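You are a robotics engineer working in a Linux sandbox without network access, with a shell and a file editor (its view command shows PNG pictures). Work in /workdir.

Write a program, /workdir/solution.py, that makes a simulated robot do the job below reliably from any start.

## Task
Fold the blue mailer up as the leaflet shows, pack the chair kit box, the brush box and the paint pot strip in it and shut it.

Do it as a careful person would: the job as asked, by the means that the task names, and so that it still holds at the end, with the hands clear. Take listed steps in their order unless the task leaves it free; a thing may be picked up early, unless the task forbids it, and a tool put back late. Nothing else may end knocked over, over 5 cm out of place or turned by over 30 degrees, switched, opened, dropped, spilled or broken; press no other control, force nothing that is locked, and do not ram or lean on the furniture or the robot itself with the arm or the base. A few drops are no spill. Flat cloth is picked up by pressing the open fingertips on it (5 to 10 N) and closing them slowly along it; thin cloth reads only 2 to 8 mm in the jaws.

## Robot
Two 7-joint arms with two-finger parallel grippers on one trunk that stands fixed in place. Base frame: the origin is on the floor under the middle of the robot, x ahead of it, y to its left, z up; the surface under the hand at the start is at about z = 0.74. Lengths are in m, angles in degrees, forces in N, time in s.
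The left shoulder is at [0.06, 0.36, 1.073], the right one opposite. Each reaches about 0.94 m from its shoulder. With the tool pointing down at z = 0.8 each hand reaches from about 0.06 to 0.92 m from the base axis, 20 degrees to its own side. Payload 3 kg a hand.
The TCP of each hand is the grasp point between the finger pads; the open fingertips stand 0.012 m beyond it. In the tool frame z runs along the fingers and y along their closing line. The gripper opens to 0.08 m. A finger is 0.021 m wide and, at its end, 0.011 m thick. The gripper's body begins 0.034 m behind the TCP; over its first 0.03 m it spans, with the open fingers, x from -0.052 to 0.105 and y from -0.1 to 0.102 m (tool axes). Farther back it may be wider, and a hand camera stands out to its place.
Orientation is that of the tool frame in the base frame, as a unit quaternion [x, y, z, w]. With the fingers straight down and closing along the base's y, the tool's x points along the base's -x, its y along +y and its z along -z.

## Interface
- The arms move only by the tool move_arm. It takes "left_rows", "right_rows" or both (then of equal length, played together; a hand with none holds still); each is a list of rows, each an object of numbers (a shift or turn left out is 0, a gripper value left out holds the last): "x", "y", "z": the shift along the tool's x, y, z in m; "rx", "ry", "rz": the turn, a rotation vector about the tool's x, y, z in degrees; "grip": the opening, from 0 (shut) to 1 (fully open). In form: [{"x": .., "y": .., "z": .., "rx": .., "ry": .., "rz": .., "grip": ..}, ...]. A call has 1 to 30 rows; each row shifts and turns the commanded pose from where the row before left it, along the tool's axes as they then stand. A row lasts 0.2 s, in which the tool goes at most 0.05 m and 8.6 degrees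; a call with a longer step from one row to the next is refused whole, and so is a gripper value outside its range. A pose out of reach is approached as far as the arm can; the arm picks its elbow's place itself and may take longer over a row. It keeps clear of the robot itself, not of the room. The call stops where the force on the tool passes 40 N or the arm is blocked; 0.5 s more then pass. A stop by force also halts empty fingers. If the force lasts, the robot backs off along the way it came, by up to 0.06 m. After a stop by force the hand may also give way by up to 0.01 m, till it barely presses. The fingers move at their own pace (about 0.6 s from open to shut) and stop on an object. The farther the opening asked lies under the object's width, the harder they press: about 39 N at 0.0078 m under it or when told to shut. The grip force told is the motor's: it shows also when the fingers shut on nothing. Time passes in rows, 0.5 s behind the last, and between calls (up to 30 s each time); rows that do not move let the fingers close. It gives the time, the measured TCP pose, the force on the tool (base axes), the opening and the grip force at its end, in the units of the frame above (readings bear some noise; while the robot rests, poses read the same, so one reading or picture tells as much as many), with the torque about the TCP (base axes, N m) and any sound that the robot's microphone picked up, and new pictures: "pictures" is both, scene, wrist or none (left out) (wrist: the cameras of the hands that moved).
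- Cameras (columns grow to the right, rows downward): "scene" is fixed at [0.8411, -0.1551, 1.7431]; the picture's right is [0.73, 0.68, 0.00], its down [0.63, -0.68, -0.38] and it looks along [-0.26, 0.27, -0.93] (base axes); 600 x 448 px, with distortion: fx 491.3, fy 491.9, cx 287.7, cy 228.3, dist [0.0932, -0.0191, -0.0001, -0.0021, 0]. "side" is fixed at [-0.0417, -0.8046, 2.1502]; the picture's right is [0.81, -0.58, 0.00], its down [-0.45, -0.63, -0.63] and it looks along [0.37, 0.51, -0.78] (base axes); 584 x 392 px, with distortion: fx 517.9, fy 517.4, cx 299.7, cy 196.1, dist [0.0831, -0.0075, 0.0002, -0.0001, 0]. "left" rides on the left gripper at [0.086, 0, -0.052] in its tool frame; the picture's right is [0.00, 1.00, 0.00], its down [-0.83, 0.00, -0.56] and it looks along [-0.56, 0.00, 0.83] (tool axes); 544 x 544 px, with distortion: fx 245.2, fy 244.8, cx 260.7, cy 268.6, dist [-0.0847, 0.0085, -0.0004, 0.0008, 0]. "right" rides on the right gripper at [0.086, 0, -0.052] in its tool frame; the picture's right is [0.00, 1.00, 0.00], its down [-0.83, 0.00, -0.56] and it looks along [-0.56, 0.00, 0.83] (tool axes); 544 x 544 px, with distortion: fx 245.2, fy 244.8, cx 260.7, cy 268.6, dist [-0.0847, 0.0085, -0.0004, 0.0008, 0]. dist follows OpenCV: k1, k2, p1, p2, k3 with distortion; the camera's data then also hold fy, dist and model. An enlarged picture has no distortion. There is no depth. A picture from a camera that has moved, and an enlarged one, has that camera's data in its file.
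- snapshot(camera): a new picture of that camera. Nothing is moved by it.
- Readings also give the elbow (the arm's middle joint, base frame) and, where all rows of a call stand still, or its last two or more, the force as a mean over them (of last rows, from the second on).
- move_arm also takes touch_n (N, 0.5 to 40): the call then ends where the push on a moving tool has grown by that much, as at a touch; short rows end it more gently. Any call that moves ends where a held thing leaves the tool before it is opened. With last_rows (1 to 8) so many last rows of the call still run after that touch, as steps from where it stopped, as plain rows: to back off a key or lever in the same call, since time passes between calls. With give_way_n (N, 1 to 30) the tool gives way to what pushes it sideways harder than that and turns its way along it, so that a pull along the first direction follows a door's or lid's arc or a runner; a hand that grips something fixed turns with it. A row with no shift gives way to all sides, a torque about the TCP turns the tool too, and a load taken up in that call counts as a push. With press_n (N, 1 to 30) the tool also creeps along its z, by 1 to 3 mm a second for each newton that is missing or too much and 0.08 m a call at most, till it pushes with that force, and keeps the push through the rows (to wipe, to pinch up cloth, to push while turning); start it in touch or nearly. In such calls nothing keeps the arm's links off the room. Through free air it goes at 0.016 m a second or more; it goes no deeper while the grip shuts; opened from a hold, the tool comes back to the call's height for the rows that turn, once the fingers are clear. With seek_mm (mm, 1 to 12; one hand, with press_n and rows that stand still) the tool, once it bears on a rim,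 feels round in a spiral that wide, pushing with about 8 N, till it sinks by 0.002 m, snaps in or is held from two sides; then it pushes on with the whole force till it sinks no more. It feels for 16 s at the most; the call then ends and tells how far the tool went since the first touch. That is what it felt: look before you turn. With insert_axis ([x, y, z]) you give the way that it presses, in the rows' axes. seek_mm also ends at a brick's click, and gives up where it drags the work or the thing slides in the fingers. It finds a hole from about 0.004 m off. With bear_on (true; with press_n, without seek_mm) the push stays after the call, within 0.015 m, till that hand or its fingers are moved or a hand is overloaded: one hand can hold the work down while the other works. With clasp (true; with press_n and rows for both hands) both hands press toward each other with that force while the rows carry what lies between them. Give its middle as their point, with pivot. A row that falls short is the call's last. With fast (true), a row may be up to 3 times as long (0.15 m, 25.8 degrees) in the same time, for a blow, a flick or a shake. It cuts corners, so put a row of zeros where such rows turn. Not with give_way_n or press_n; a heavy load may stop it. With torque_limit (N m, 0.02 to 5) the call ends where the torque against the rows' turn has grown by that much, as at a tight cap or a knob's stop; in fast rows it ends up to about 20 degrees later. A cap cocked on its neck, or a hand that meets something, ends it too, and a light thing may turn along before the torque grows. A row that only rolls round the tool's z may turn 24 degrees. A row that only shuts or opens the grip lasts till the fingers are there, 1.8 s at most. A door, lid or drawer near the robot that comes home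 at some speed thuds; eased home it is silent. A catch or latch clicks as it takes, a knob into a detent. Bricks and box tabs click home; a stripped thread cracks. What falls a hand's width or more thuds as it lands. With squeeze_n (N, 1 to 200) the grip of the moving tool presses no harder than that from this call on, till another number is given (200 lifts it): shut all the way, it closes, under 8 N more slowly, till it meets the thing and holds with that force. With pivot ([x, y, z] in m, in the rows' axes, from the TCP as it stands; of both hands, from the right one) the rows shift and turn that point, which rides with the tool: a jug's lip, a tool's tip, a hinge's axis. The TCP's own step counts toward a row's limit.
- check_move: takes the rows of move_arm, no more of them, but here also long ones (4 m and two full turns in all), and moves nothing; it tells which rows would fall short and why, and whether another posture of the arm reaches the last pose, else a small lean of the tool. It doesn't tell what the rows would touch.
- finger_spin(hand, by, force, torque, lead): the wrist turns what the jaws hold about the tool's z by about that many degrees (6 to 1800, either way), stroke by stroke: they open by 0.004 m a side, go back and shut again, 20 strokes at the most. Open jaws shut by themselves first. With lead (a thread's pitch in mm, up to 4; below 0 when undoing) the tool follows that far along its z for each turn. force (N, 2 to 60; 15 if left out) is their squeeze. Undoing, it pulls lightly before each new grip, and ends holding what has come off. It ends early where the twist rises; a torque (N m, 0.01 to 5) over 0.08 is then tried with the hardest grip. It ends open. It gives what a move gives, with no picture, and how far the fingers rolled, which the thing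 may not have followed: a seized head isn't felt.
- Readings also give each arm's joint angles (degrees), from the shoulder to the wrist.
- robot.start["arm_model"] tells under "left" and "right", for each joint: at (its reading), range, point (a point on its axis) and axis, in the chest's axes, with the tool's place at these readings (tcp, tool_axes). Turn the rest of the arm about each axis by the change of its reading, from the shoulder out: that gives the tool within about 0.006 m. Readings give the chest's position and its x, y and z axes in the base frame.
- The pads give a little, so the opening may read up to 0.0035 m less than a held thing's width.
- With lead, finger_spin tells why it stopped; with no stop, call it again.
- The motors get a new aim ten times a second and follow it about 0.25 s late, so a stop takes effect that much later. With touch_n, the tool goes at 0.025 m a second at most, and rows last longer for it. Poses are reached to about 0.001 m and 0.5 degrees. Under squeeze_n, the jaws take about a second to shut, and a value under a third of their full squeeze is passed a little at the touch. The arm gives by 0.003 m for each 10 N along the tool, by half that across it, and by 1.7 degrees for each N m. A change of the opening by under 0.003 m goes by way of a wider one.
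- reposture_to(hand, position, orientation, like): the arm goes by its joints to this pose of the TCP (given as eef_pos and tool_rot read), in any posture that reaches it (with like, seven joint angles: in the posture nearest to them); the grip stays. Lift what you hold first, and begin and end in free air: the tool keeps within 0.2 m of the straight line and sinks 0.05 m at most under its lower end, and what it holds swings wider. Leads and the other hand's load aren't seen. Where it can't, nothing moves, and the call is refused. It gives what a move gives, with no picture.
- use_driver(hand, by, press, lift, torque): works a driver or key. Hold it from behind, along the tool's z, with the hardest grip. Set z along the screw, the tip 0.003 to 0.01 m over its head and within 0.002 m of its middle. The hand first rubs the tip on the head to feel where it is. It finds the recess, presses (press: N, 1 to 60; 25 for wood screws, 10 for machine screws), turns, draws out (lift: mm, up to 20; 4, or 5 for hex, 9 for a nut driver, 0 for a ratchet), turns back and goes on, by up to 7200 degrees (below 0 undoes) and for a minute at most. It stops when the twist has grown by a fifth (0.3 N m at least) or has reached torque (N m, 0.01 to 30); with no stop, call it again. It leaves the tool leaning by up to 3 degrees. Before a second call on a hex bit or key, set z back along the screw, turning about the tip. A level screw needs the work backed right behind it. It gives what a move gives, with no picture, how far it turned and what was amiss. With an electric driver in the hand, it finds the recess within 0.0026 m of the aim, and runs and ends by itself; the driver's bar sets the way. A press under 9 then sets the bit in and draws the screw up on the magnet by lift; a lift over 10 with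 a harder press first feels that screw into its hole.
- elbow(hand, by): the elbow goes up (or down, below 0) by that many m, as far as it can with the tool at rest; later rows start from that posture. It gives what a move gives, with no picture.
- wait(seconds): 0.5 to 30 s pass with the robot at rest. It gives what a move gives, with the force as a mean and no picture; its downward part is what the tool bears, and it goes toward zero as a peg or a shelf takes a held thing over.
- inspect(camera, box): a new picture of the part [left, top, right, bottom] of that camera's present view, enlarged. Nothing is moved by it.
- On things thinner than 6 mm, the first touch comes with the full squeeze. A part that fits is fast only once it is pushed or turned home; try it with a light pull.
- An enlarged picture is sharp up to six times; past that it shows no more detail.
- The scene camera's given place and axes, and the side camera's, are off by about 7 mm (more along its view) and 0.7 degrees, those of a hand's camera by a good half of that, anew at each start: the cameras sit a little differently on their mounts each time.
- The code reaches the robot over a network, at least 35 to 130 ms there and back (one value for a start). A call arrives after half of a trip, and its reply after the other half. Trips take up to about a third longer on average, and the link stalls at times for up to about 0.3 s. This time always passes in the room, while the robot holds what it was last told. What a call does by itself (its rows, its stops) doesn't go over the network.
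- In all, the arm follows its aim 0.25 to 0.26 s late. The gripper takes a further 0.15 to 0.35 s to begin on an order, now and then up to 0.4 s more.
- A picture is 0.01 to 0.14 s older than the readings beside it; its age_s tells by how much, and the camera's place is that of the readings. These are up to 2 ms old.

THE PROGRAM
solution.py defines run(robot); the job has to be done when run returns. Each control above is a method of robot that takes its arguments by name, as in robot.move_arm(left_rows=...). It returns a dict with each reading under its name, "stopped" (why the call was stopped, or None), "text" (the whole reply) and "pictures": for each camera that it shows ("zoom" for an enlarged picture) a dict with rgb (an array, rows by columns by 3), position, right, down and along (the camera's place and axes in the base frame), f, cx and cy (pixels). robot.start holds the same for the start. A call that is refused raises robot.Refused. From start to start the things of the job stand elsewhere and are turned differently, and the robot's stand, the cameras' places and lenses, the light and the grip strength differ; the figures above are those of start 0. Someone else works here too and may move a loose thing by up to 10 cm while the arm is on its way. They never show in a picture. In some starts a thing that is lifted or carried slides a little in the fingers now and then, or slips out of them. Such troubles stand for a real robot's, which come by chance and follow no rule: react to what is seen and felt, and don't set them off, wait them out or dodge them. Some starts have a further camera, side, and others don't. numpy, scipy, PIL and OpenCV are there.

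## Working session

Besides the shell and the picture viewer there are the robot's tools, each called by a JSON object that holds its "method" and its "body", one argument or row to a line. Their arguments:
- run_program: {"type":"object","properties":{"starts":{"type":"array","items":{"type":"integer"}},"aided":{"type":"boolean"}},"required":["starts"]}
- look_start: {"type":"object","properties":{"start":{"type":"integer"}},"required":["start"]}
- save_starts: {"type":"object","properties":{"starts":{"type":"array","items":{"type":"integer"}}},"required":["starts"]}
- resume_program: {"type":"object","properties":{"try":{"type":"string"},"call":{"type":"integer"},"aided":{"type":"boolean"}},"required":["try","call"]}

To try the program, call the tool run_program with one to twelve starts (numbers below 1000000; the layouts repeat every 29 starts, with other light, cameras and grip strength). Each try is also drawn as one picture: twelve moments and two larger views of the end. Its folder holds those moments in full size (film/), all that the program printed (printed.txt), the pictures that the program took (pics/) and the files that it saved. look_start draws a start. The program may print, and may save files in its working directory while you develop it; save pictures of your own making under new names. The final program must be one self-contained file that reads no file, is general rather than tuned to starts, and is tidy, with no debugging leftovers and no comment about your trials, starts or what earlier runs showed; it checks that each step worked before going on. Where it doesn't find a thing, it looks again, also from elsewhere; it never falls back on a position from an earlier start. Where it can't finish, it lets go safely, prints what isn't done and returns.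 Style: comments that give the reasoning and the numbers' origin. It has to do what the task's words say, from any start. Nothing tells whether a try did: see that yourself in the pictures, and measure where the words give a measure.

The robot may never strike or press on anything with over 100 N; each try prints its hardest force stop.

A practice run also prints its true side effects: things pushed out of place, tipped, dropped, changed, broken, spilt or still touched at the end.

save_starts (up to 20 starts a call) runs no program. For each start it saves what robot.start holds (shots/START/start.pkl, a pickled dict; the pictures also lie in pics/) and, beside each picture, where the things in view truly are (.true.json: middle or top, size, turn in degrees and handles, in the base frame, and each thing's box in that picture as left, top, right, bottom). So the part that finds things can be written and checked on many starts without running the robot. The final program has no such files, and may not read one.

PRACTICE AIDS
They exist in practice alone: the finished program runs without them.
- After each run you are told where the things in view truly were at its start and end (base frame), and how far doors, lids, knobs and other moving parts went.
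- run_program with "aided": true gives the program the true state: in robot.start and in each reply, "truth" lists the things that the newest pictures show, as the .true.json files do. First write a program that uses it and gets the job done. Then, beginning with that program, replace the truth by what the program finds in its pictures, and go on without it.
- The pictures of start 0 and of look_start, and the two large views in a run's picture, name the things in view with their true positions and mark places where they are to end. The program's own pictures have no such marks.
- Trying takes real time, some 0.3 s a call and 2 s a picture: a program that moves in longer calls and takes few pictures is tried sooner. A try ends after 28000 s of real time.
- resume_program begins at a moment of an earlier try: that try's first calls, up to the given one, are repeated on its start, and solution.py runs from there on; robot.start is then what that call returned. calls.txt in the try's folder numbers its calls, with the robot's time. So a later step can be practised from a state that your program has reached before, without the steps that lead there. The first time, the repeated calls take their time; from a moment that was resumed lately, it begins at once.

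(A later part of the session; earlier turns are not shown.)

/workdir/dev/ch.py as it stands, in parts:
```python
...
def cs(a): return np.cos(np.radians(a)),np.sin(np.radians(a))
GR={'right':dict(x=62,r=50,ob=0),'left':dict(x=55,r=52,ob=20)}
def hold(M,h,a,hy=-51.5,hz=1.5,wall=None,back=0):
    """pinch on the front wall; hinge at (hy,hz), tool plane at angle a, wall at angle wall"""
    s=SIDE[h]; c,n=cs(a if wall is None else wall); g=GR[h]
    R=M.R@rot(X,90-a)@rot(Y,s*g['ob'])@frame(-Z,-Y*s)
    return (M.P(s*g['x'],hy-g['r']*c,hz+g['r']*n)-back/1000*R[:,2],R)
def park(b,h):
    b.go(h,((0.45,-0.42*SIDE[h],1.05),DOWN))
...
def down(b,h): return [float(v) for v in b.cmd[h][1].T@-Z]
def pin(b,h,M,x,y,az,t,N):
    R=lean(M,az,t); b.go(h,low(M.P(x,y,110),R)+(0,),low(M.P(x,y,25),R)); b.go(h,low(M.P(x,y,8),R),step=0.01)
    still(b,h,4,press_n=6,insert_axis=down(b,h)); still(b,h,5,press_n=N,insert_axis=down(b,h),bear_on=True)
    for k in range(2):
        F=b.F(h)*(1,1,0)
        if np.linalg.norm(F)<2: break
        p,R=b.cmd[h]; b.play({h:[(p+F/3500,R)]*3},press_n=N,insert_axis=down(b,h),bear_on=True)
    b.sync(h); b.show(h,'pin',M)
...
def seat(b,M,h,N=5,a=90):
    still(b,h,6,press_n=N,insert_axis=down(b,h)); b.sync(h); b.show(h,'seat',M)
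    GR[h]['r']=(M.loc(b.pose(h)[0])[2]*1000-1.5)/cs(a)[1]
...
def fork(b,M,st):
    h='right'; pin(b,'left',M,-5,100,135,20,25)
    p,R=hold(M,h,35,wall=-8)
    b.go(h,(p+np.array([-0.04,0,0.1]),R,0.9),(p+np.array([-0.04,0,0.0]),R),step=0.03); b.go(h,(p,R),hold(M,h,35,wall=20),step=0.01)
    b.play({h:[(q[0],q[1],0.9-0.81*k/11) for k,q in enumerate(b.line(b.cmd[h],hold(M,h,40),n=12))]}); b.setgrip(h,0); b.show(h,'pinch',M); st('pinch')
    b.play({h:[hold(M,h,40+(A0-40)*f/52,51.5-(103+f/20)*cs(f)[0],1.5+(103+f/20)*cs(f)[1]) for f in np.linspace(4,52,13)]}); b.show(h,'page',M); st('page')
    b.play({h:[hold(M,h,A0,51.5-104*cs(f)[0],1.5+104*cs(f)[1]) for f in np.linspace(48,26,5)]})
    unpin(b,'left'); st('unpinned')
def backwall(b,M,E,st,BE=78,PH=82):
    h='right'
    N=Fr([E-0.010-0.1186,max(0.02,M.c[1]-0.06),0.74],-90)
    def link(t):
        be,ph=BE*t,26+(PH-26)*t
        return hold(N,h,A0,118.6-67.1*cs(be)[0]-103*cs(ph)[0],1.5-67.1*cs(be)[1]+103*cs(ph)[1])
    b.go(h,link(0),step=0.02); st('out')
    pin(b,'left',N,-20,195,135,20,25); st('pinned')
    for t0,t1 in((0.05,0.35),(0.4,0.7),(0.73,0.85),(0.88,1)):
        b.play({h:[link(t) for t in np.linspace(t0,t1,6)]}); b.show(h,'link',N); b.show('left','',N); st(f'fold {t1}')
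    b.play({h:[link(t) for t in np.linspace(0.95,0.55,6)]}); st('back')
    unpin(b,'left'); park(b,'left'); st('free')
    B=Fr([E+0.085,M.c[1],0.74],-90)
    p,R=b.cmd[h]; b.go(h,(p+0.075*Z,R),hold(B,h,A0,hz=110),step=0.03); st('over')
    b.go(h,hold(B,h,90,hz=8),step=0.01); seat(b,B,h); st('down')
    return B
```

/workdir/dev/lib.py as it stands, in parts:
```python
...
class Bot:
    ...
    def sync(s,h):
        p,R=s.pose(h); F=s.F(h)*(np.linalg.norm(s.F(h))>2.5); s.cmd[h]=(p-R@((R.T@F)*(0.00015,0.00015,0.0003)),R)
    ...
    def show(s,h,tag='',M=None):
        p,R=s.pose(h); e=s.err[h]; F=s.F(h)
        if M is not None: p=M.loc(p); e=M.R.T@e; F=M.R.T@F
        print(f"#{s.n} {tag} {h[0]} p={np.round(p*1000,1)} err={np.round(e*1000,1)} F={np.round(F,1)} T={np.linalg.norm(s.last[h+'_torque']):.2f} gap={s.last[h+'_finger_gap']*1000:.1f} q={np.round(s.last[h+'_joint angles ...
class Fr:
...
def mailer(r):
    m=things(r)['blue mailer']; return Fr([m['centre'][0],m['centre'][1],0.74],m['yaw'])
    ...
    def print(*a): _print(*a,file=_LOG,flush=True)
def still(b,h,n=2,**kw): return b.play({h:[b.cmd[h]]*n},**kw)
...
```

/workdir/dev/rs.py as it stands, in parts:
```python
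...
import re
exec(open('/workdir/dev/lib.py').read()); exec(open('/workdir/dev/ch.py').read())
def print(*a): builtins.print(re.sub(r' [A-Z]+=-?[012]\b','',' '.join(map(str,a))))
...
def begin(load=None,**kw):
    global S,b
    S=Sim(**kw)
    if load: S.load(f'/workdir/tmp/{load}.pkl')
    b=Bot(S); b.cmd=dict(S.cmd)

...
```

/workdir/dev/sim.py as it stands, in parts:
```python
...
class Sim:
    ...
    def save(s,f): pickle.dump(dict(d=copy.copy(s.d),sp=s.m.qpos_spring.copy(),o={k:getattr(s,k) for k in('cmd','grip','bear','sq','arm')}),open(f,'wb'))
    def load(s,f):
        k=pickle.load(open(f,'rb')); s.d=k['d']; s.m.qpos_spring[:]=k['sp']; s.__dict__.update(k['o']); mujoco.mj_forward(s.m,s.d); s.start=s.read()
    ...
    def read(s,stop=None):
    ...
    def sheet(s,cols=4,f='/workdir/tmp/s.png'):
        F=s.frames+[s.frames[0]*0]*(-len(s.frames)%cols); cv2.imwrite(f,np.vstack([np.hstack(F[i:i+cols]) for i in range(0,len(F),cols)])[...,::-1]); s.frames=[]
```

```bash
cd /workdir; cat dev/sim.py
```

```text
"""Offline replica: card with crease law, two floating compliant hands, arm IK for reach."""
import mujoco, numpy as np, cv2, pickle, copy
from scipy.spatial import ConvexHull
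from scipy.spatial.transform import Rotation as Rot
def rect(x0,x1,y0,y1): return [(x0,y0),(x1,y0),(x1,y1),(x0,y1)]
def mir(P,sx=1,sy=1): return [(x*sx,y*sy) for x,y in P]
EAR=[(85,54.3),(127,54.3),(132,59),(132,101),(107,114.5),(85,116)]
WING=[(77.2,121.7),(86.7,122.5),(96.4,125.8),(105.6,131.1),(115.8,140),(125.6,150.3),(135,163),(135,191),(77.2,212.2)]
TUCK=[(72.5,218.1),(72.5,259),(69.6,270),(61.5,278),(50.5,281)]
PAN={'front wall':('base',(0,-51.5),(0,-1),170,rect(-85,85,-117,-51.5)),
     'back wall':('base',(0,51.5),(0,1),170,rect(-85,85,51.5,118.6)),
     'lid':('back wall',(0,118.6),(0,1),155,rect(-77.5,77.5,118.6,218.1)),
     'tuck':('lid',(0,218.1),(0,1),145,TUCK+mir(TUCK,-1)[::-1])}
for n,s in(('left',-1),('right',1)):
    PAN[n+' front ear']=('front wall',(85*s,-85),(s,0),62,mir(EAR,s,-1))
    PAN[n+' back ear']=('back wall',(85*s,85),(s,0),62,mir(EAR,s))
    PAN[n+' outer wall']=('base',(88.2*s,0),(s,0),103,mir(rect(88.2,155.3,-52.7,52.7),s))
    PAN[n+' wall top']=(n+' outer wall',(155.3*s,0),(s,0),97,mir(rect(155.3,162.2,-48.7,48.7),s))
    PAN[n+' inner wall']=(n+' wall top',(162.2*s,0),(s,0),97,mir([(162.2,-48.5),(226.5,-45.6),(226.5,45.6),(162.2,48.5)],s))
    PAN[n+' lid wing']=('lid',(77.2*s,167),(s,0),90,mir(WING,s))
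ITEMS={'chair kit box':(112,52,16),'brush box':(125,32,16),'paint pot strip':(108,22,16)}
def V(a): return ' '.join(f'{v:.6g}' for v in np.ravel(a))
def boxv(x0,x1,y0,y1,z0,z1): return np.array([(x,y,z) for x in(x0,x1) for y in(y0,y1) for z in(z0,z1)],float)
def cylv(r,z0,z1,n=14): return np.array([(r*np.cos(a),r*np.sin(a),z) for a in np.arange(n)*2*np.pi/n for z in(z0,z1)])
class Arm:
    def __init__(s,m):
        s.at=np.radians(m['at']); s.rng=np.radians(m['range']); s.pt=np.array(m['point'])+[0,0,1.073]; s.ax=np.array(m['axis']); s.ax/=np.linalg.norm(s.ax,axis=1)[:,None]
        s.tcp=np.array(m['tcp'])+[0,0,1.073]; s.R=Rot.from_matrix(np.array(m['tool_axes']).T).as_matrix(); s.q=s.at.copy()
    def fk(s,q):
        R=np.eye(3); t=np.zeros(3); P=[];A=[]
        for i in range(7):
            P.append(R@s.pt[i]+t); A.append(R@s.ax[i])
            Q=cv2.Rodrigues(s.ax[i]*(q[i]-s.at[i]))[0]; t=t+R@(s.pt[i]-Q@s.pt[i]); R=R@Q
        return R@s.tcp+t,R@s.R,np.array(P),np.array(A)
    def ik(s,p,R,q=None,n=12):
        q=(s.q if q is None else q).copy(); mid=s.rng.mean(1); half=(s.rng[:,1]-s.rng[:,0])/2
        for k in range(n):
            p1,R1,P,A=s.fk(q); e=np.r_[p-p1,0.3*cv2.Rodrigues(R@R1.T)[0].ravel()]
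            J=np.vstack([np.cross(A,p1-P).T,0.3*A.T]); Ji=J.T@np.linalg.inv(J@J.T+1e-4*np.eye(6))
            u=(q-mid)/half; g=-0.3*u**7-0.02*np.array([q[0],0,q[2],0,q[4],0,0])
            dq=Ji@e+(k<n-3)*(np.eye(7)-np.linalg.pinv(J)@J)@g
            q=np.clip(q+dq*min(1,0.3/np.abs(dq).max()),s.rng[:,0],s.rng[:,1])
        p1,R1,_,_=s.fk(q); return q,np.linalg.norm(p1-p)+0.2*np.linalg.norm(cv2.Rodrigues(R@R1.T)[0])
    def balls(s,q):
        p,R,P,A=s.fk(q); out=[]; A[4]*=np.sign(A[4]@(P[4]-P[3]))
        def cap(a,b,r): out.extend([(*(a+(b-a)*t),r) for t in np.linspace(0,1,4)])
        cap(P[3]-0.06*A[3],P[3]+0.06*A[3],0.06); cap(P[4]-0.31*A[4],P[4]-0.21*A[4],0.06)
        cap(P[4]-0.2*A[4]-0.05*A[5],P[4]-0.075*A[5],0.04); cap(P[5]-0.07*A[5],P[5]+0.01*A[5],0.052)
        w=p-0.207*R[:,2]; cap(w-0.045*R[:,2],w+0.08*R[:,2],0.045); cap(P[5],w,0.05)
        cap(p+R@[0,-0.075,-0.062],p+R@[0,0.075,-0.062],0.036); cap(p+R@[0.05,0,-0.075],p+R@[0.09,0,-0.06],0.025)
        return np.array(out)
class Sim:
    class Refused(Exception): pass
    def __init__(s,edge=0.452,c=(0.458,0.1),yaw=-90,start=25,mu=0.4,kc=0.25,board=(0.6,-0.33,0),items=False,exc=1):
        s.meshes={}; s.shape={}; s.edge=edge; s.kc=kc
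        def geom(name,v,extra=''):
            v=np.array(v,float)/1000; lo,hi=v.min(0),v.max(0); s.shape[name]=v
            if len(v)==8 and (np.isclose(v,lo)|np.isclose(v,hi)).all(): s.shape[name]=v-(lo+hi)/2; return f'<geom name="{name}" type="box" pos="{V((lo+hi)/2)}" size="{V((hi-lo)/2)}" {extra}/>'
            s.meshes[name]=v; return f'<geom name="{name}" type="mesh" mesh="{name}" {extra}/>'
        def panel(n,org):
            if n=='base': h=(0,0); poly=rect(-88.2,88.2,-51.5,51.5); x=f'<body name="base" pos="{c[0]} {c[1]} 0.7415" euler="0 0 {yaw}"><freejoint/>'
            else:
                _,h,d,L,poly=PAN[n]; k=kc*L/170
                x=f'<body name="{n}" pos="{V((np.r_[h,0]-np.r_[org,0])/1000)}"><joint name="{n}" axis="{d[1]} {-d[0]} 0" stiffness="{k}" damping="{k*0.02}" frictionloss="{k*0.13}" solimpfriction="0.999 0.9999 0.001" solreffriction="0.005 1" armature="2e-5" range="-120 178"/>'
            x+=geom(n,[(a-h[0],b-h[1],z) for a,b in poly for z in(-1.5,1.5)],'density="150"')
            return x+''.join(panel(k,h) for k,v in PAN.items() if v[0]==n)+'</body>'
        body=panel('base',None)+geom('table',boxv(edge*1e3,edge*1e3+700,-600,700,705,740)); eq=''; act=''
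        Rb=Rot.from_euler('z',board[2],degrees=True)
        body+=geom('board',Rb.apply(boxv(-75,75,-125,125,740,752))+[board[0]*1e3,board[1]*1e3,0])
        for (n,d),o in zip(ITEMS.items(),(-85,0,75)):
            body+=f'<body name="{n}" pos="{V(Rb.apply([0,o/1e3,0.76])+[board[0],board[1],0])}" euler="0 0 {board[2]}">'+'<freejoint/>'*items+geom(n,boxv(-d[0]/2,d[0]/2,-d[1]/2,d[1]/2,-8,8),'mass="0.04"')+'</body>'
        st=pickle.load(open(f'/workdir/shots/{start}/start.pkl','rb')); s.arm={h:Arm(st['arm_model'][h]) for h in('left','right')}; s.cmd={}
        for h in('left','right'):
            p=np.array(st[h+'_eef_pos']); H=h[0].upper(); s.cmd[h]=(p,np.diag([-1.,1,-1]))
            body+=f'<body name="m{h}" mocap="true" pos="{V(p)}" quat="0 0 1 0"/><body name="w{h}" pos="{V(p)}" quat="0 0 1 0" gravcomp="1"><freejoint/><inertial pos="0 0 0" mass="20" diaginertia=".3 .3 .3"/><body name="{h}" gravcomp="1"><inertial pos="0 0 0" mass=".3" diaginertia=".002 .002 .002"/>'
            for i,a in enumerate(np.eye(3)): body+=f'<joint name="{h}s{i}" type="slide" axis="{V(a)}" stiffness="{(6667,6667,3333)[i]}" damping="100"/>'
            for i,a in enumerate(np.eye(3)): body+=f'<joint name="{h}r{i}" axis="{V(a)}" stiffness="33.7" damping=".6"/>'
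            body+=geom(H+'body',boxv(-31,31,-100,100,-100,-34))+geom(H+'cyl',cylv(51,-160,-43))+geom(H+'cam',boxv(81,102,-12,12,-72,-49))
            for g in(1,-1):
                f=H+('+' if g>0 else '-')
                body+=f'<body name="{f}" gravcomp="1"><inertial pos="0 0 0" mass=".1" diaginertia="1e-4 1e-4 1e-4"/><joint name="{f}" type="slide" axis="0 {g} 0" range="0 .04" damping="30" armature="1" solreflimit=".005 1" solimplimit=".99 .999 .001"/>'
                body+=geom(f+'tip',boxv(-10.5,10.5,0,11*g,-7,12),'condim="4"')+geom(f+'shank',np.r_[boxv(-10.5,10.5,1*g,13*g,-7,-7),boxv(-10.5,10.5,6*g,26*g,-34,-34)])+'</body>'
            body+='</body></body>'
            eq+=f'<weld body1="w{h}" body2="m{h}" solref=".01 1" solimp=".999 .9999 .001"/><joint joint1="{H}+" joint2="{H}-" solref=".005 1" solimp=".999 .9999 .001"/>'
            act+=f'<position name="{h}" joint="{H}+" kp="20000" forcerange="-78 78"/>'
        for n,g in(('left',-1),('right',1)): eq+=f'<connect name="{n}" site1="tab{n}" site2="slot{n}" active="false" solref=".01 1"/>'
        for n,g in(('left',-1),('right',1)):
            body=body.replace(f'<geom name="{n} inner wall"',f'<site name="tab{n}" pos="{g*0.0668} 0 0"/><geom name="{n} inner wall"').replace('<geom name="base"',f'<site name="slot{n}" pos="{g*0.0813} 0 0.0003"/><geom name="base"')
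        ex=''.join(f'<exclude body1="{a}" body2="{n} {e} ear"/>' for n in('left','right') for e in('front','back') for a in('base',n+' outer wall')[:exc])+''.join(f'<exclude body1="{H}+" body2="{H}-"/>' for H in'LR')
        xml=f'''<mujoco><option timestep=".0025" integrator="implicitfast" cone="elliptic" impratio="20" tolerance="1e-6" jacobian="sparse"/><default><geom friction="{mu} .002 0" solref=".005 1" solimp=".98 .999 .0005"/></default>
        <asset>{''.join(f'<mesh name="{n}" vertex="{V(v)}"/>' for n,v in s.meshes.items())}</asset><worldbody>{body}</worldbody><contact>{ex}</contact><equality>{eq}</equality><actuator>{act}</actuator></mujoco>'''
        s.m=mujoco.MjModel.from_xml_string(xml); s.d=mujoco.MjData(s.m); m,d=s.m,s.d
        s.adr=np.array([m.joint(n).qposadr[0] for n in PAN]); s.gn=[m.geom(i).name for i in range(m.ngeom)]
        for H in'LR':
            for g in'+-': d.joint(H+g).qpos=0.04
        d.ctrl[:]=0.04; s.grip={h:1. for h in s.cmd}; s.bear={}; s.sq={h:26 for h in s.cmd}; s.frames=[]; s.touch={}; s.notes={}; s.sound=[]; s.rec=None; s.pk=0
        s.faces={}
        for i,n in enumerate(s.gn):
            v=m.mesh_vert[m.mesh_vertadr[m.geom_dataid[i]]:][:m.mesh_vertnum[m.geom_dataid[i]]].astype(float) if n in s.meshes else s.shape[n]; hl=ConvexHull(v); F={}
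            for t,e in zip(hl.simplices,hl.equations): F.setdefault(tuple(np.round(e[:3],2)+0.),set()).update(t)
            s.faces[n]=[]
            for e,t in F.items():
                P=v[list(t)]; u=P[0]-P.mean(0); w=np.cross(e,u); s.faces[n].append((np.array(e),P[np.argsort(np.arctan2((P-P.mean(0))@w,(P-P.mean(0))@u))]))
        s.run(0.2); s.start=s.read()
    def save(s,f): pickle.dump(dict(d=copy.copy(s.d),sp=s.m.qpos_spring.copy(),o={k:getattr(s,k) for k in('cmd','grip','bear','sq','arm')}),open(f,'wb'))
    def load(s,f):
        k=pickle.load(open(f,'rb')); s.d=k['d']; s.m.qpos_spring[:]=k['sp']; s.__dict__.update(k['o']); mujoco.mj_forward(s.m,s.d); s.start=s.read()
    def pose(s,n): b=s.d.body(n); return b.xpos.copy(),b.xmat.reshape(3,3).copy()
    def force(s,h):
        a=s.m.joint(h+'s0').qposadr[0]; q=s.d.qpos[a:a+6]; R=s.pose(h)[1]; return R@(q[:3]*(6667,6667,3333)),R@q[3:]*33.7
    def tick(s,tgt):
        m,d=s.m,s.d
        for i,h in enumerate(('left','right')):
            p,R=tgt[h]; d.mocap_pos[i]=p; mujoco.mju_mat2Quat(d.mocap_quat[i],np.ascontiguousarray(R).ravel())
            now=d.joint(h[0].upper()+'+').qpos[0]; want=max(s.grip[h]*0.04 if s.grip[h]>0.01 else -1,now-s.sq[h]/1e4)
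            d.ctrl[i]+=np.clip(want-d.ctrl[i],-0.00067,0.00067)
        th=np.degrees(d.qpos[s.adr]); r=np.degrees(m.qpos_spring[s.adr])
        r=np.where(th-r>23,np.maximum(r,np.minimum(0.63*th-14.5,th-23)),r); m.qpos_spring[s.adr]=np.radians(np.minimum(r,th+25))
        mujoco.mj_step(m,d,nstep=4)
        for n in('left','right'):
            e=m.equality(n).id
            if not d.eq_active[e] and np.linalg.norm(d.site('tab'+n).xpos-d.site('slot'+n).xpos)<0.002: d.eq_active[e]=1; s.sound.append('click')
    def watch(s):
        f=np.zeros(6); o={}
        for i in range(s.d.ncon):
            c=s.d.contact[i]; a,b=sorted((s.gn[c.geom1],s.gn[c.geom2]))
            if b in('table','board') and a[0] not in'LR' or a in('table','board'): continue
            mujoco.mj_contactForce(s.m,s.d,i,f); o[a,b]=o.get((a,b),0)+f[0]
        for k,v in o.items():
            if v>0.3: s.touch[k]=max(s.touch.get(k,0),v)
    def run(s,T,to=None,press=None):
        a=dict(s.cmd); to=to or {}; n=int(round(T/0.01)); off={h:np.zeros(3) for h in a}
        w={h:cv2.Rodrigues(a[h][1].T@to[h][1])[0].ravel() for h in to}; pr={**s.bear,**(press or {})}
        for k in range(1,n+1):
            for h,(N,ax) in pr.items():
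                u=s.cmd[h][1]@ax; f=-s.force(h)[0]@u; off[h]=off[h]+u*0.01*(max(0.016,0.002*N) if f<0.3 else np.clip(0.0015*(N-f),-0.03,0.03))
            for h in a: s.cmd[h]=(a[h][0]+off[h]+(to[h][0]-a[h][0])*k/n,a[h][1]@cv2.Rodrigues(w[h]*k/n)[0]) if h in to else (a[h][0]+off[h],a[h][1])
            s.tick(s.cmd)
            if k%5==0: s.watch()
            for h in to:
                F=s.force(h)[0]; s.pk=max(s.pk,np.linalg.norm(F))
                if np.linalg.norm(F)>40: return 'the force passed its limit '+h
                if s.tn and np.linalg.norm(F-s.F0[h])>s.tn: return 'touch'
    def reach(s):
        for h,A in s.arm.items():
            A.q,e=A.ik(*s.cmd[h],n=6); mg=np.degrees(np.minimum(A.q-A.rng[:,0],A.rng[:,1]-A.q))
            if e>0.003: s.notes['REACH '+h]=max(s.notes.get('REACH '+h,0),round(e*1000))
            if mg.min()<6: s.notes[f'lim {h} j{mg.argmin()+1}']=round(np.degrees(A.q[mg.argmin()]))
        a,b=[A.balls(A.q) for A in s.arm.values()]
        g=(np.linalg.norm(a[:,None,:3]-b[None,:,:3],axis=2)-a[:,None,3]-b[None,:,3]).min()
        if g<0.07: s.notes['armgap']=min(s.notes.get('armgap',99),round(g*1000))
        for h,k in(('left',a),('right',b)):
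            z=(k[:,2]-k[:,3]-0.74)[(k[:,0]+k[:,3]>s.edge)|(k[:,0]-k[:,3]<0.2)]
            if len(z) and z.min()<0.04: s.notes['low '+h]=min(s.notes.get('low '+h,99),round(z.min()*1000))
    def move_arm(s,left_rows=None,right_rows=None,touch_n=None,press_n=None,bear_on=False,insert_axis=(0,0,1),squeeze_n=None,pictures=None,fast=False):
        rows={h:r for h,r in(('left',left_rows),('right',right_rows)) if r}; stop=None; s.tn=touch_n; s.F0={h:s.force(h)[0] for h in rows}; s.sound=[]
        for h in rows:
            s.bear.pop(h,None)
            if squeeze_n: s.sq[h]=min(26,squeeze_n)
        pr={h:(press_n,np.array(insert_axis,float)) for h in rows} if press_n else None
        for i in range(len(list(rows.values())[0])):
            to={}; T=0.2
            for h,rs in rows.items():
                r=rs[i]; p,R=s.cmd[h]; dv=np.array([r.get(k,0) for k in'xyz']); w=np.array([r.get('r'+k,0) for k in'xyz'])
                assert np.linalg.norm(dv)<0.0501*(1+2*fast) and np.linalg.norm(w)<8.61*(1+2*fast),'row too long'
                to[h]=(p+R@dv,R@cv2.Rodrigues(np.radians(w))[0])
                if touch_n: T=max(T,np.linalg.norm(dv)/0.025)
                if 'grip' in r:
                    if not dv.any() or np.abs(np.r_[dv,w]).max()<1e-9: T=max(T,abs(r['grip']-s.grip[h])*0.7)
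                    s.grip[h]=r['grip']
            stop=s.run(T,to,pr); s.reach()
            if s.rec and i%s.rec==s.rec-1: s.shot()
            if stop: break
        s.tn=None; s.run(0.3,None,pr)
        if bear_on: s.bear.update(pr)
        return s.read(stop)
    tn=None
    def snapshot(s,camera=None): return s.read()
    def wait(s,seconds): s.run(min(seconds,1)); return s.read()
    def read(s,stop=None):
        r=dict(stopped=stop,text='\n'.join('sound: '+k for k in s.sound),time=s.d.time)
        for h in s.cmd:
            p,R=s.pose(h); F,T=s.force(h)
            r.update({h+'_eef_pos':p,h+'_tool_rot':Rot.from_matrix(R).as_quat(),h+'_contact_force':F,h+'_torque':T,h+'_finger_gap':2*s.d.joint(h[0].upper()+'+').qpos[0],h+'_joint angles':np.degrees(s.arm[h].q)})
        def thing(n,k):
            p,R=s.pose(k); return dict(name=n,centre=np.round(p,4).tolist(),yaw=round(np.degrees(np.arctan2(R[1,0],R[0,0])),1),tilt=round(np.degrees(np.arccos(min(1,R[2,2])))))
        r['truth']=[thing('blue mailer','base')]+[thing(n,n) for n in ITEMS]+[dict(name='blue mailer '+n,now=np.degrees(s.d.qpos[a])) for n,a in zip(PAN,s.adr)]
        return r
    def report(s):
        o={}
        for (a,b),v in s.touch.items():
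            k=a.replace('+tip','t').replace('-tip','t').replace('+shank','s').replace('-shank','s')+'/'+(''.join(w[0] for w in b.split()).upper() if ' ' in b else b)
            if ' ' in a: k=''.join(w[0] for w in a.split()).upper()+k[len(a):]
            o[k]=max(o.get(k,0),v)
        t=' '.join(f'{k}:{v:.0f}' for k,v in sorted(o.items()))+f' peak {s.pk:.0f} '+(str(s.notes) if s.notes else ''); s.touch={}; s.notes={}; s.pk=0; return t
    views=((-150,30),); size=(400,300); scale=900; at=None
    def shot(s,tag=''):
        for az,el in s.views: s.frames.append(s.draw(az,el,tag))
    def draw(s,az,el,tag=''):
        W,H=s.size; az,el=np.radians([az,el]); n=np.array([np.cos(az)*np.cos(el),np.sin(az)*np.cos(el),np.sin(el)]); r=np.array([-np.sin(az),np.cos(az),0]); C=np.array([r,np.cross(r,n),n])
        c=s.pose('base')[0]+[0,0,0.05] if s.at is None else np.array(s.at); im=np.full((H,W,3),245,np.uint8); zb=np.full((H,W),-1e9); yy,xx=np.mgrid[:H,:W]; wire=[]
        for i,g in enumerate(s.gn):
            R=s.d.geom_xmat[i].reshape(3,3); col=np.array((200,200,200) if g in('table','board') else (230,90,60) if g[0]=='L' else (60,170,60) if g[0]=='R' else (220,180,90) if g in ITEMS else (90,140,230))
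            for e,P in s.faces[g]:
                N=C@R@e
                if N[2]<1e-3: continue
                Q=(P@R.T+s.d.geom_xpos[i]-c)@C.T*s.scale+[W/2,H/2,0]; pts=np.round(Q[:,:2]*16).astype(np.int32)
                if g[1:] in('body','cyl','cam'):
                    if g[1:]!='cyl' or len(P)>4 or i%1==0 and abs(N[2])<0.3: wire.append((pts,col))
                    continue
                k=np.zeros((H,W),np.uint8); cv2.fillConvexPoly(k,pts,1,8,4); cv2.polylines(k,[pts],True,2,1,8,4)
                z=np.minimum(Q[0,2]-((xx-Q[0,0])*N[0]+(yy-Q[0,1])*N[1])/N[2],Q[:,2].max()); ok=(k>0)&(z>zb)
                zb[ok]=z[ok]; im[ok]=col*(0.6+0.4*abs(N@[0.3,-0.7,0.65])); im[ok&(k==2)]=col*0.35
        for pts,col in wire: cv2.polylines(im,[pts],True,col.tolist(),1,cv2.LINE_AA,4)
        cv2.putText(im,tag,(3,13),0,0.45,(0,0,0),1); cv2.rectangle(im,(0,0),(W-1,H-1),(0,0,0)); return im
    def sheet(s,cols=4,f='/workdir/tmp/s.png'):
        F=s.frames+[s.frames[0]*0]*(-len(s.frames)%cols); cv2.imwrite(f,np.vstack([np.hstack(F[i:i+cols]) for i in range(0,len(F),cols)])[...,::-1]); s.frames=[]
```

View /workdir/start0/pics/000_scene.png

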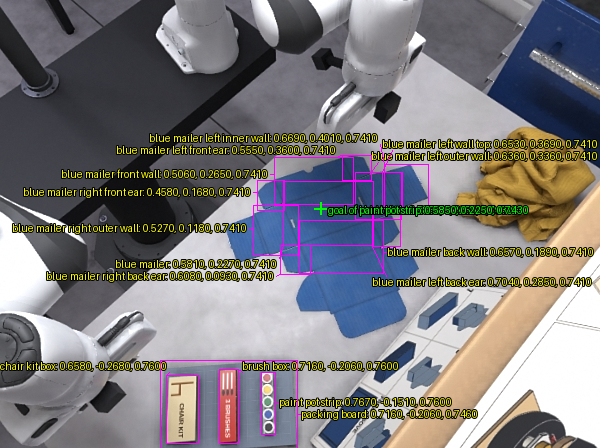

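```bash
cd /workdir; ls; ls tmp | head -50; ls runs | tail -5; ls runs/030*; cat runs/030*/printed.txt | head -30; cat shots/25/pics/000_scene.true.json | python3 -c "
import json,sys
d=json.load(sys.stdin)
t=d if isinstance(d,list) else d.get('things',d)
for x in t: print(str(x)[:330])"
```

```text
dev
pics
runs
shots
solution.py
start0
tmp
a.png
b.png
ortho_raw.png
s.png
s1.pkl
sc0.png
sc1.png
sc2.png
sc3.png
026_start25
027_start25
028_start25
029_start25
030_start25
calls.txt
film
film.png
log.txt
pics
printed.txt
solution.py
Traceback (most recent call last):
  File "solution.py", line 203, in run
    b.play({h:[ear(u) for u in np.linspace(a,f,int(abs(f-a)/6)+2)[1:]]}); a=f; b.setgrip(h,0)
    ~~~~~~^^^^^^^^^^^^^^^^^^^^^^^^^^^^^^^^^^^^^^^^^^^^^^^^^^^^^^^^^^^^^^
  File "solution.py", line 41, in play
    s.last=s.r.move_arm(**a,**kw); s.n+=1
           ~~~~~~~~~~~~^^^^^^^^^^
Refused: row 1 steps farther than a row can; nothing moved
{'name': 'blue mailer', 'centre': [0.596, 0.073, 0.741], 'size': [0.176, 0.103, 0.003], 'yaw': -99.0, 'tilt': 0, 'foot_top_z': [0.74, 0.743], 'box': [207, 166, 280, 223]}
{'name': 'chair kit box', 'centre': [0.525, -0.408, 0.76], 'size': [0.112, 0.052, 0.016], 'yaw': -6.0, 'tilt': 0, 'foot_top_z': [0.752, 0.768], 'box': [287, 349, 383, 413]}
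{'name': 'blue mailer inside', 'top': [0.6, 0.073, 0.743], 'size': [0.132, 0.076], 'yaw': -99.0}
{'name': 'brush box', 'centre': [0.534, -0.324, 0.76], 'size': [0.125, 0.032, 0.016], 'yaw': -6.0, 'tilt': 0, 'foot_top_z': [0.752, 0.768], 'box': [264, 309, 354, 356]}
{'name': 'paint pot strip', 'centre': [0.542, -0.249, 0.76], 'size': [0.108, 0.022, 0.016], 'yaw': -6.0, 'tilt': 0, 'foot_top_z': [0.752, 0.768], 'box': [254, 282, 325, 315]}
{'name': 'blue mailer left back ear', 'centre': [0.694, 0.167, 0.741], 'handles': [[0.693, 0.185, 0.741]], 'moves': 'turns', 'axis': [0.99, -0.15, 0.0], 'pivot': [0.693, 0.145, 0.741], 'now': 0.0, 'shut_open': [90.0, 0.0], 'box': [252, 152, 284, 166]}
{'name': 'blue mailer left outer wall', 'centre': [0.614, 0.194, 0.741], 'moves': 'turns', 'axis': [0.99, -0.15, 0.0], 'pivot': [0.609, 0.161, 0.741], 'now': -0.0, 'shut_open': [90.0, 0.0], 'box': [200, 154, 255, 174]}
{'name': 'blue mailer back wall', 'centre': [0.68, 0.061, 0.741], 'moves': 'turns', 'axis': [-0.15, -0.99, 0.0], 'pivot': [0.647, 0.066, 0.741], 'now': -0.0, 'shut_open': [90.0, 0.0], 'box': [256, 162, 313, 212]}
{'name': 'blue mailer left wall top', 'centre': [0.619, 0.231, 0.741], 'moves': 'turns', 'axis': [0.99, -0.15, 0.0], 'pivot': [0.619, 0.227, 0.741], 'now': -0.0, 'shut_open': [90.0, 0.0], 'box': [201, 153, 227, 158]}
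{'name': 'blue mailer left front ear', 'centre': [0.529, 0.192, 0.741], 'handles': [[0.535, 0.208, 0.741]], 'moves': 'turns', 'axis': [0.99, -0.15, 0.0], 'pivot': [0.524, 0.17, 0.741], 'now': -0.0, 'shut_open': [90.0, 0.0], 'box': [174, 164, 205, 180]}
{'name': 'blue mailer left inner wall', 'centre': [0.625, 0.266, 0.741], 'handles': [[0.628, 0.291, 0.741]], 'moves': 'turns', 'axis': [0.99, -0.15, 0.0], 'pivot': [0.62, 0.234, 0.741], 'now': -0.0, 'shut_open': [90.0, 0.0], 'box': [197, 138, 227, 157]}
{'name': 'blue mailer left lid wing', 'centre': [0.777, 0.149, 0.741], 'handles': [[0.79, 0.173, 0.741]], 'moves': 'turns', 'axis': [0.99, -0.15, 0.0], 'pivot': [0.772, 0.125, 0.741], 'now': 0.0, 'shut_open': [90.0, 0.0], 'box': [287, 146, 326, 164]}
{'name': 'blue mailer front wall', 'centre': [0.512, 0.086, 0.741], 'moves': 'turns', 'axis': [0.15, 0.99, 0.0], 'pivot': [0.545, 0.081, 0.741], 'now': 0.0, 'shut_open': [90.0, 0.0], 'box': [175, 175, 226, 229]}
{'name': 'blue mailer lid', 'centre': [0.762, 0.048, 0.741], 'moves': 'turns', 'axis': [-0.15, -0.99, 0.0], 'pivot': [0.713, 0.056, 0.741], 'now': -0.0, 'shut_open': [90.0, 0.0], 'box': [287, 156, 359, 204]}
{'name': 'blue mailer right back ear', 'centre': [0.662, -0.045, 0.741], 'handles': [[0.656, -0.061, 0.741]], 'moves': 'turns', 'axis': [-0.99, 0.15, 0.0], 'pivot': [0.668, -0.023, 0.741], 'now': 0.0, 'shut_open': [90.0, 0.0], 'box': [281, 205, 315, 226]}
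{'name': 'blue mailer right outer wall', 'centre': [0.578, -0.047, 0.741], 'moves': 'turns', 'axis': [-0.99, 0.15, 0.0], 'pivot': [0.583, -0.014, 0.741], 'now': -0.0, 'shut_open': [90.0, 0.0], 'box': [226, 212, 292, 245]}
```

```bash
cd /workdir; python3 - <<'E'
import re
s=open('dev/ch.py').read()
s=s.replace("GR={'right':dict(x=62,r=50,ob=0)","GR={'right':dict(x=62,r=58,ob=0)")
s=s.replace("pin(b,'left',M,-5,100,135,20,25)","pin(b,'left',M,-25,100,160,28,25)")
s=s.replace("still(b,h,6,press_n=N,insert_axis=down(b,h)); b.sync(h); b.show(h,'seat',M)","still(b,h,10,press_n=N,insert_axis=down(b,h)); b.sync(h); b.show(h,'seat',M)")
s=s.replace("BE=78,PH=82","BE=92,PH=56")
s=s.replace("hold(B,h,90,hz=8)","hold(B,h,90,hz=5)")
open('dev/ch.py','w').write(s)
E
time python3 dev/rs.py <<E
begin(c=(0.452+0.0615,0.07),exc=0)
park(b,'left'); M=mailer(S.read())
fork(b,M,st); M=backwall(b,M,0.452,st); print(GR); S.save('/workdir/tmp/s1.pkl'); S.sheet()
E
```

```text
#7 pin l p=[-30.5 102.   18.4] err=[-1.2  0.4  6.9] F=[ 1.3 -0.4 25. ].07 gap=-0.0 q=[7, 44, 14, 108, 33, 35, 59]
#11 pinch r p=[ 61.4 -93.4  38.1] err=[-0.6  2.6 -0.7] F=[-3.9 10.9  0.9].52 gap=3.5 q=[31, 30, 22, 135, -114, 50, 64]
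   [12] pinch: BW=3 FW=33 | [0.5132, 0.0705, 0.7446] yaw -90.2 tilt 3
       Lt/BW:14 Rs/FW:3 Rt/FW:29 peak 26 {'low left': 30}
#13 page r p=[ 61.7 -45.4 129.5] err=[-0.3  1.4 -2.7] F=[-2.   1.7 -9.3].27 gap=2.7 q=[24, 17, 18, 133, -86, 27, 29]
   [14] page: BW=45 FW=6 LOW=-5 L=5 | [0.5307, 0.0699, 0.7867] yaw -90.0 tilt 49
       Lbody/LOW:4 Lbody/base:3 Lt/BW:26 Rt/FW:30 peak 16 {'low left': 31, 'armgap': 52}
   [17] unpinned: BW=27 FW=27 L=3 | [0.5143, 0.07, 0.7673] yaw -90.4 tilt 28
       Lbody/LOW:4 Lbody/base:1 Lt/BW:23 Rt/FW:29 peak 24 {'armgap': 56, 'low left': 31}
   [19] out: BW=27 FW=27 | [0.3247, 0.0205, 0.7676] yaw -90.0 tilt 28
       Rt/FW:26 peak 1 
#25 pin l p=[-23.1 198.1  17.7] err=[-0.6  0.6  7.2] F=[ 1.1 -1.1 25. ].12 gap=-0.0 q=[16, 38, 15, 118, 19, 32, 57]
   [26] pinned: BW=25 FW=27 L=3 | [0.3246, 0.0205, 0.7684] yaw -90.0 tilt 28
       Lt/lid:16 Rt/FW:27 peak 26 {'low left': 33}
#27 link r p=[ 62.2 -55.5  75.3] err=[ 0.2 -1.3  0.7] F=[ 1.2 -5.6  2. ].16 gap=2.7 q=[33, 9, 28, 155, -96, 34, 60]
#27  l p=[-23.1 198.2  17.7] err=[-0.6  0.6  7.2] F=[ 0.7 -0.2 25. ].14 gap=-0.0 q=[16, 38, 15, 118, 19, 32, 57]
   [28] fold 0.35: BW=67 FW=18 L=-29 | [0.3379, 0.0204, 0.7407] yaw -89.9 tilt 38
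       Lt/lid:13 Rt/FW:28 peak 7 {'low left': 33}
#29 link r p=[ 62.2 -15.2  64.4] err=[ 0.2 -1.3  0.5] F=[ 1.1 -5.4  1.8].21 gap=2.7 q=[30, 14, 24, 151, -102, 33, 60]
#29  l p=[-23.2 198.3  17.7] err=[-0.6  0.6  7.2] F=[ 0.4  0.4 25. ].15 gap=-0.0 q=[16, 38, 15, 118, 19, 32, 57]
   [30] fold 0.7: BW=110 FW=6 L=-60 | [0.3709, 0.0204, 0.7222] yaw -89.9 tilt 49
       Lt/lid:13 Rt/FW:28 peak 7 {'low left': 33, 'low right': 36}
#31 link r p=[62.2  6.  64.6] err=[ 0.2 -1.5  0.7] F=[ 1.3 -6.6  2.4].27 gap=2.7 q=[29, 15, 23, 149, -103, 32, 58]
#31  l p=[-23.2 198.4  17.7] err=[-0.6  0.6  7.2] F=[ 0.2  0.8 25. ].15 gap=-0.0 q=[16, 38, 15, 118, 19, 32, 57]
   [32] fold 0.85: BW=127 L=-73 | [0.3879, 0.0204, 0.7195] yaw -89.9 tilt 55
       LBE/LOW:5 Lt/lid:13 RBE/ROW:5 Rt/FW:28 base/LBE:6 base/RBE:6 peak 7 {'low left': 33, 'low right': 35}
#33 link r p=[62.9 26.3 69.8] err=[ 0.9 -3.8  2.5] F=[  6.  -16.1   7.3].63 gap=8.0 q=[28, 16, 21, 147, -104, 31, 56]
#33  l p=[-23.7 199.3  17.6] err=[-0.6  0.6  7.2] F=[-2.3  6.1 24.9].24 gap=-0.0 q=[16, 38, 15, 118, 19, 32, 57]
   [34] fold 1: BW=132 FW=16 LBE=-7 L=-76 RBE=-7 | [0.3944, 0.0198, 0.7189] yaw -89.4 tilt 56
       LBE/LOW:14 Lt/lid:13 RBE/ROW:14 Rt/FW:36 base/LBE:133 base/RBE:133 peak 20 {'low left': 33, 'armgap': 60}
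   [36] back: BW=90 FW=11 LBE=-7 L=-46 RBE=-7 | [0.3549, 0.0202, 0.7293] yaw -89.6 tilt 44
       LBE/LOW:4 Lt/lid:15 RBE/ROW:4 Rt/FW:31 base/LBE:98 base/RBE:98 peak 18 {'armgap': 66, 'low left': 33, 'low right': 35}
   [39] free: BW=88 FW=12 LBE=-7 L=-46 RBE=-7 | [0.3564, 0.0203, 0.7301] yaw -89.9 tilt 43
       Lt/lid:3 Rt/FW:27 peak 24 {'low right': 39}
   [41] over: BW=72 FW=6 LBE=-6 L=-46 RBE=-6 | [0.5152, 0.0697, 0.817] yaw -90.1 tilt 49
       Rt/FW:26 peak 2 
#43 seat r p=[ 61.9 -51.7  54.6] err=[-0.  -0.1 -9.2] F=[ 0.  -1.1  2.3].18 gap=2.7 q=[18, 32, 21, 123, -23, 29, -33]
   [44] down: BW=68 FW=88 LBE=-3 L=-51 RBE=-3 | [0.5373, 0.0702, 0.7429] yaw -90.0 tilt 2
       Rt/FW:27 peak 3 
{'right': {'x': 62, 'r': np.float64(53.066163629631845), 'ob': 0}, 'left': {'x': 55, 'r': 52, 'ob': 20}}
real	0m19.304s
user	0m18.745s
sys	0m0.293s
```

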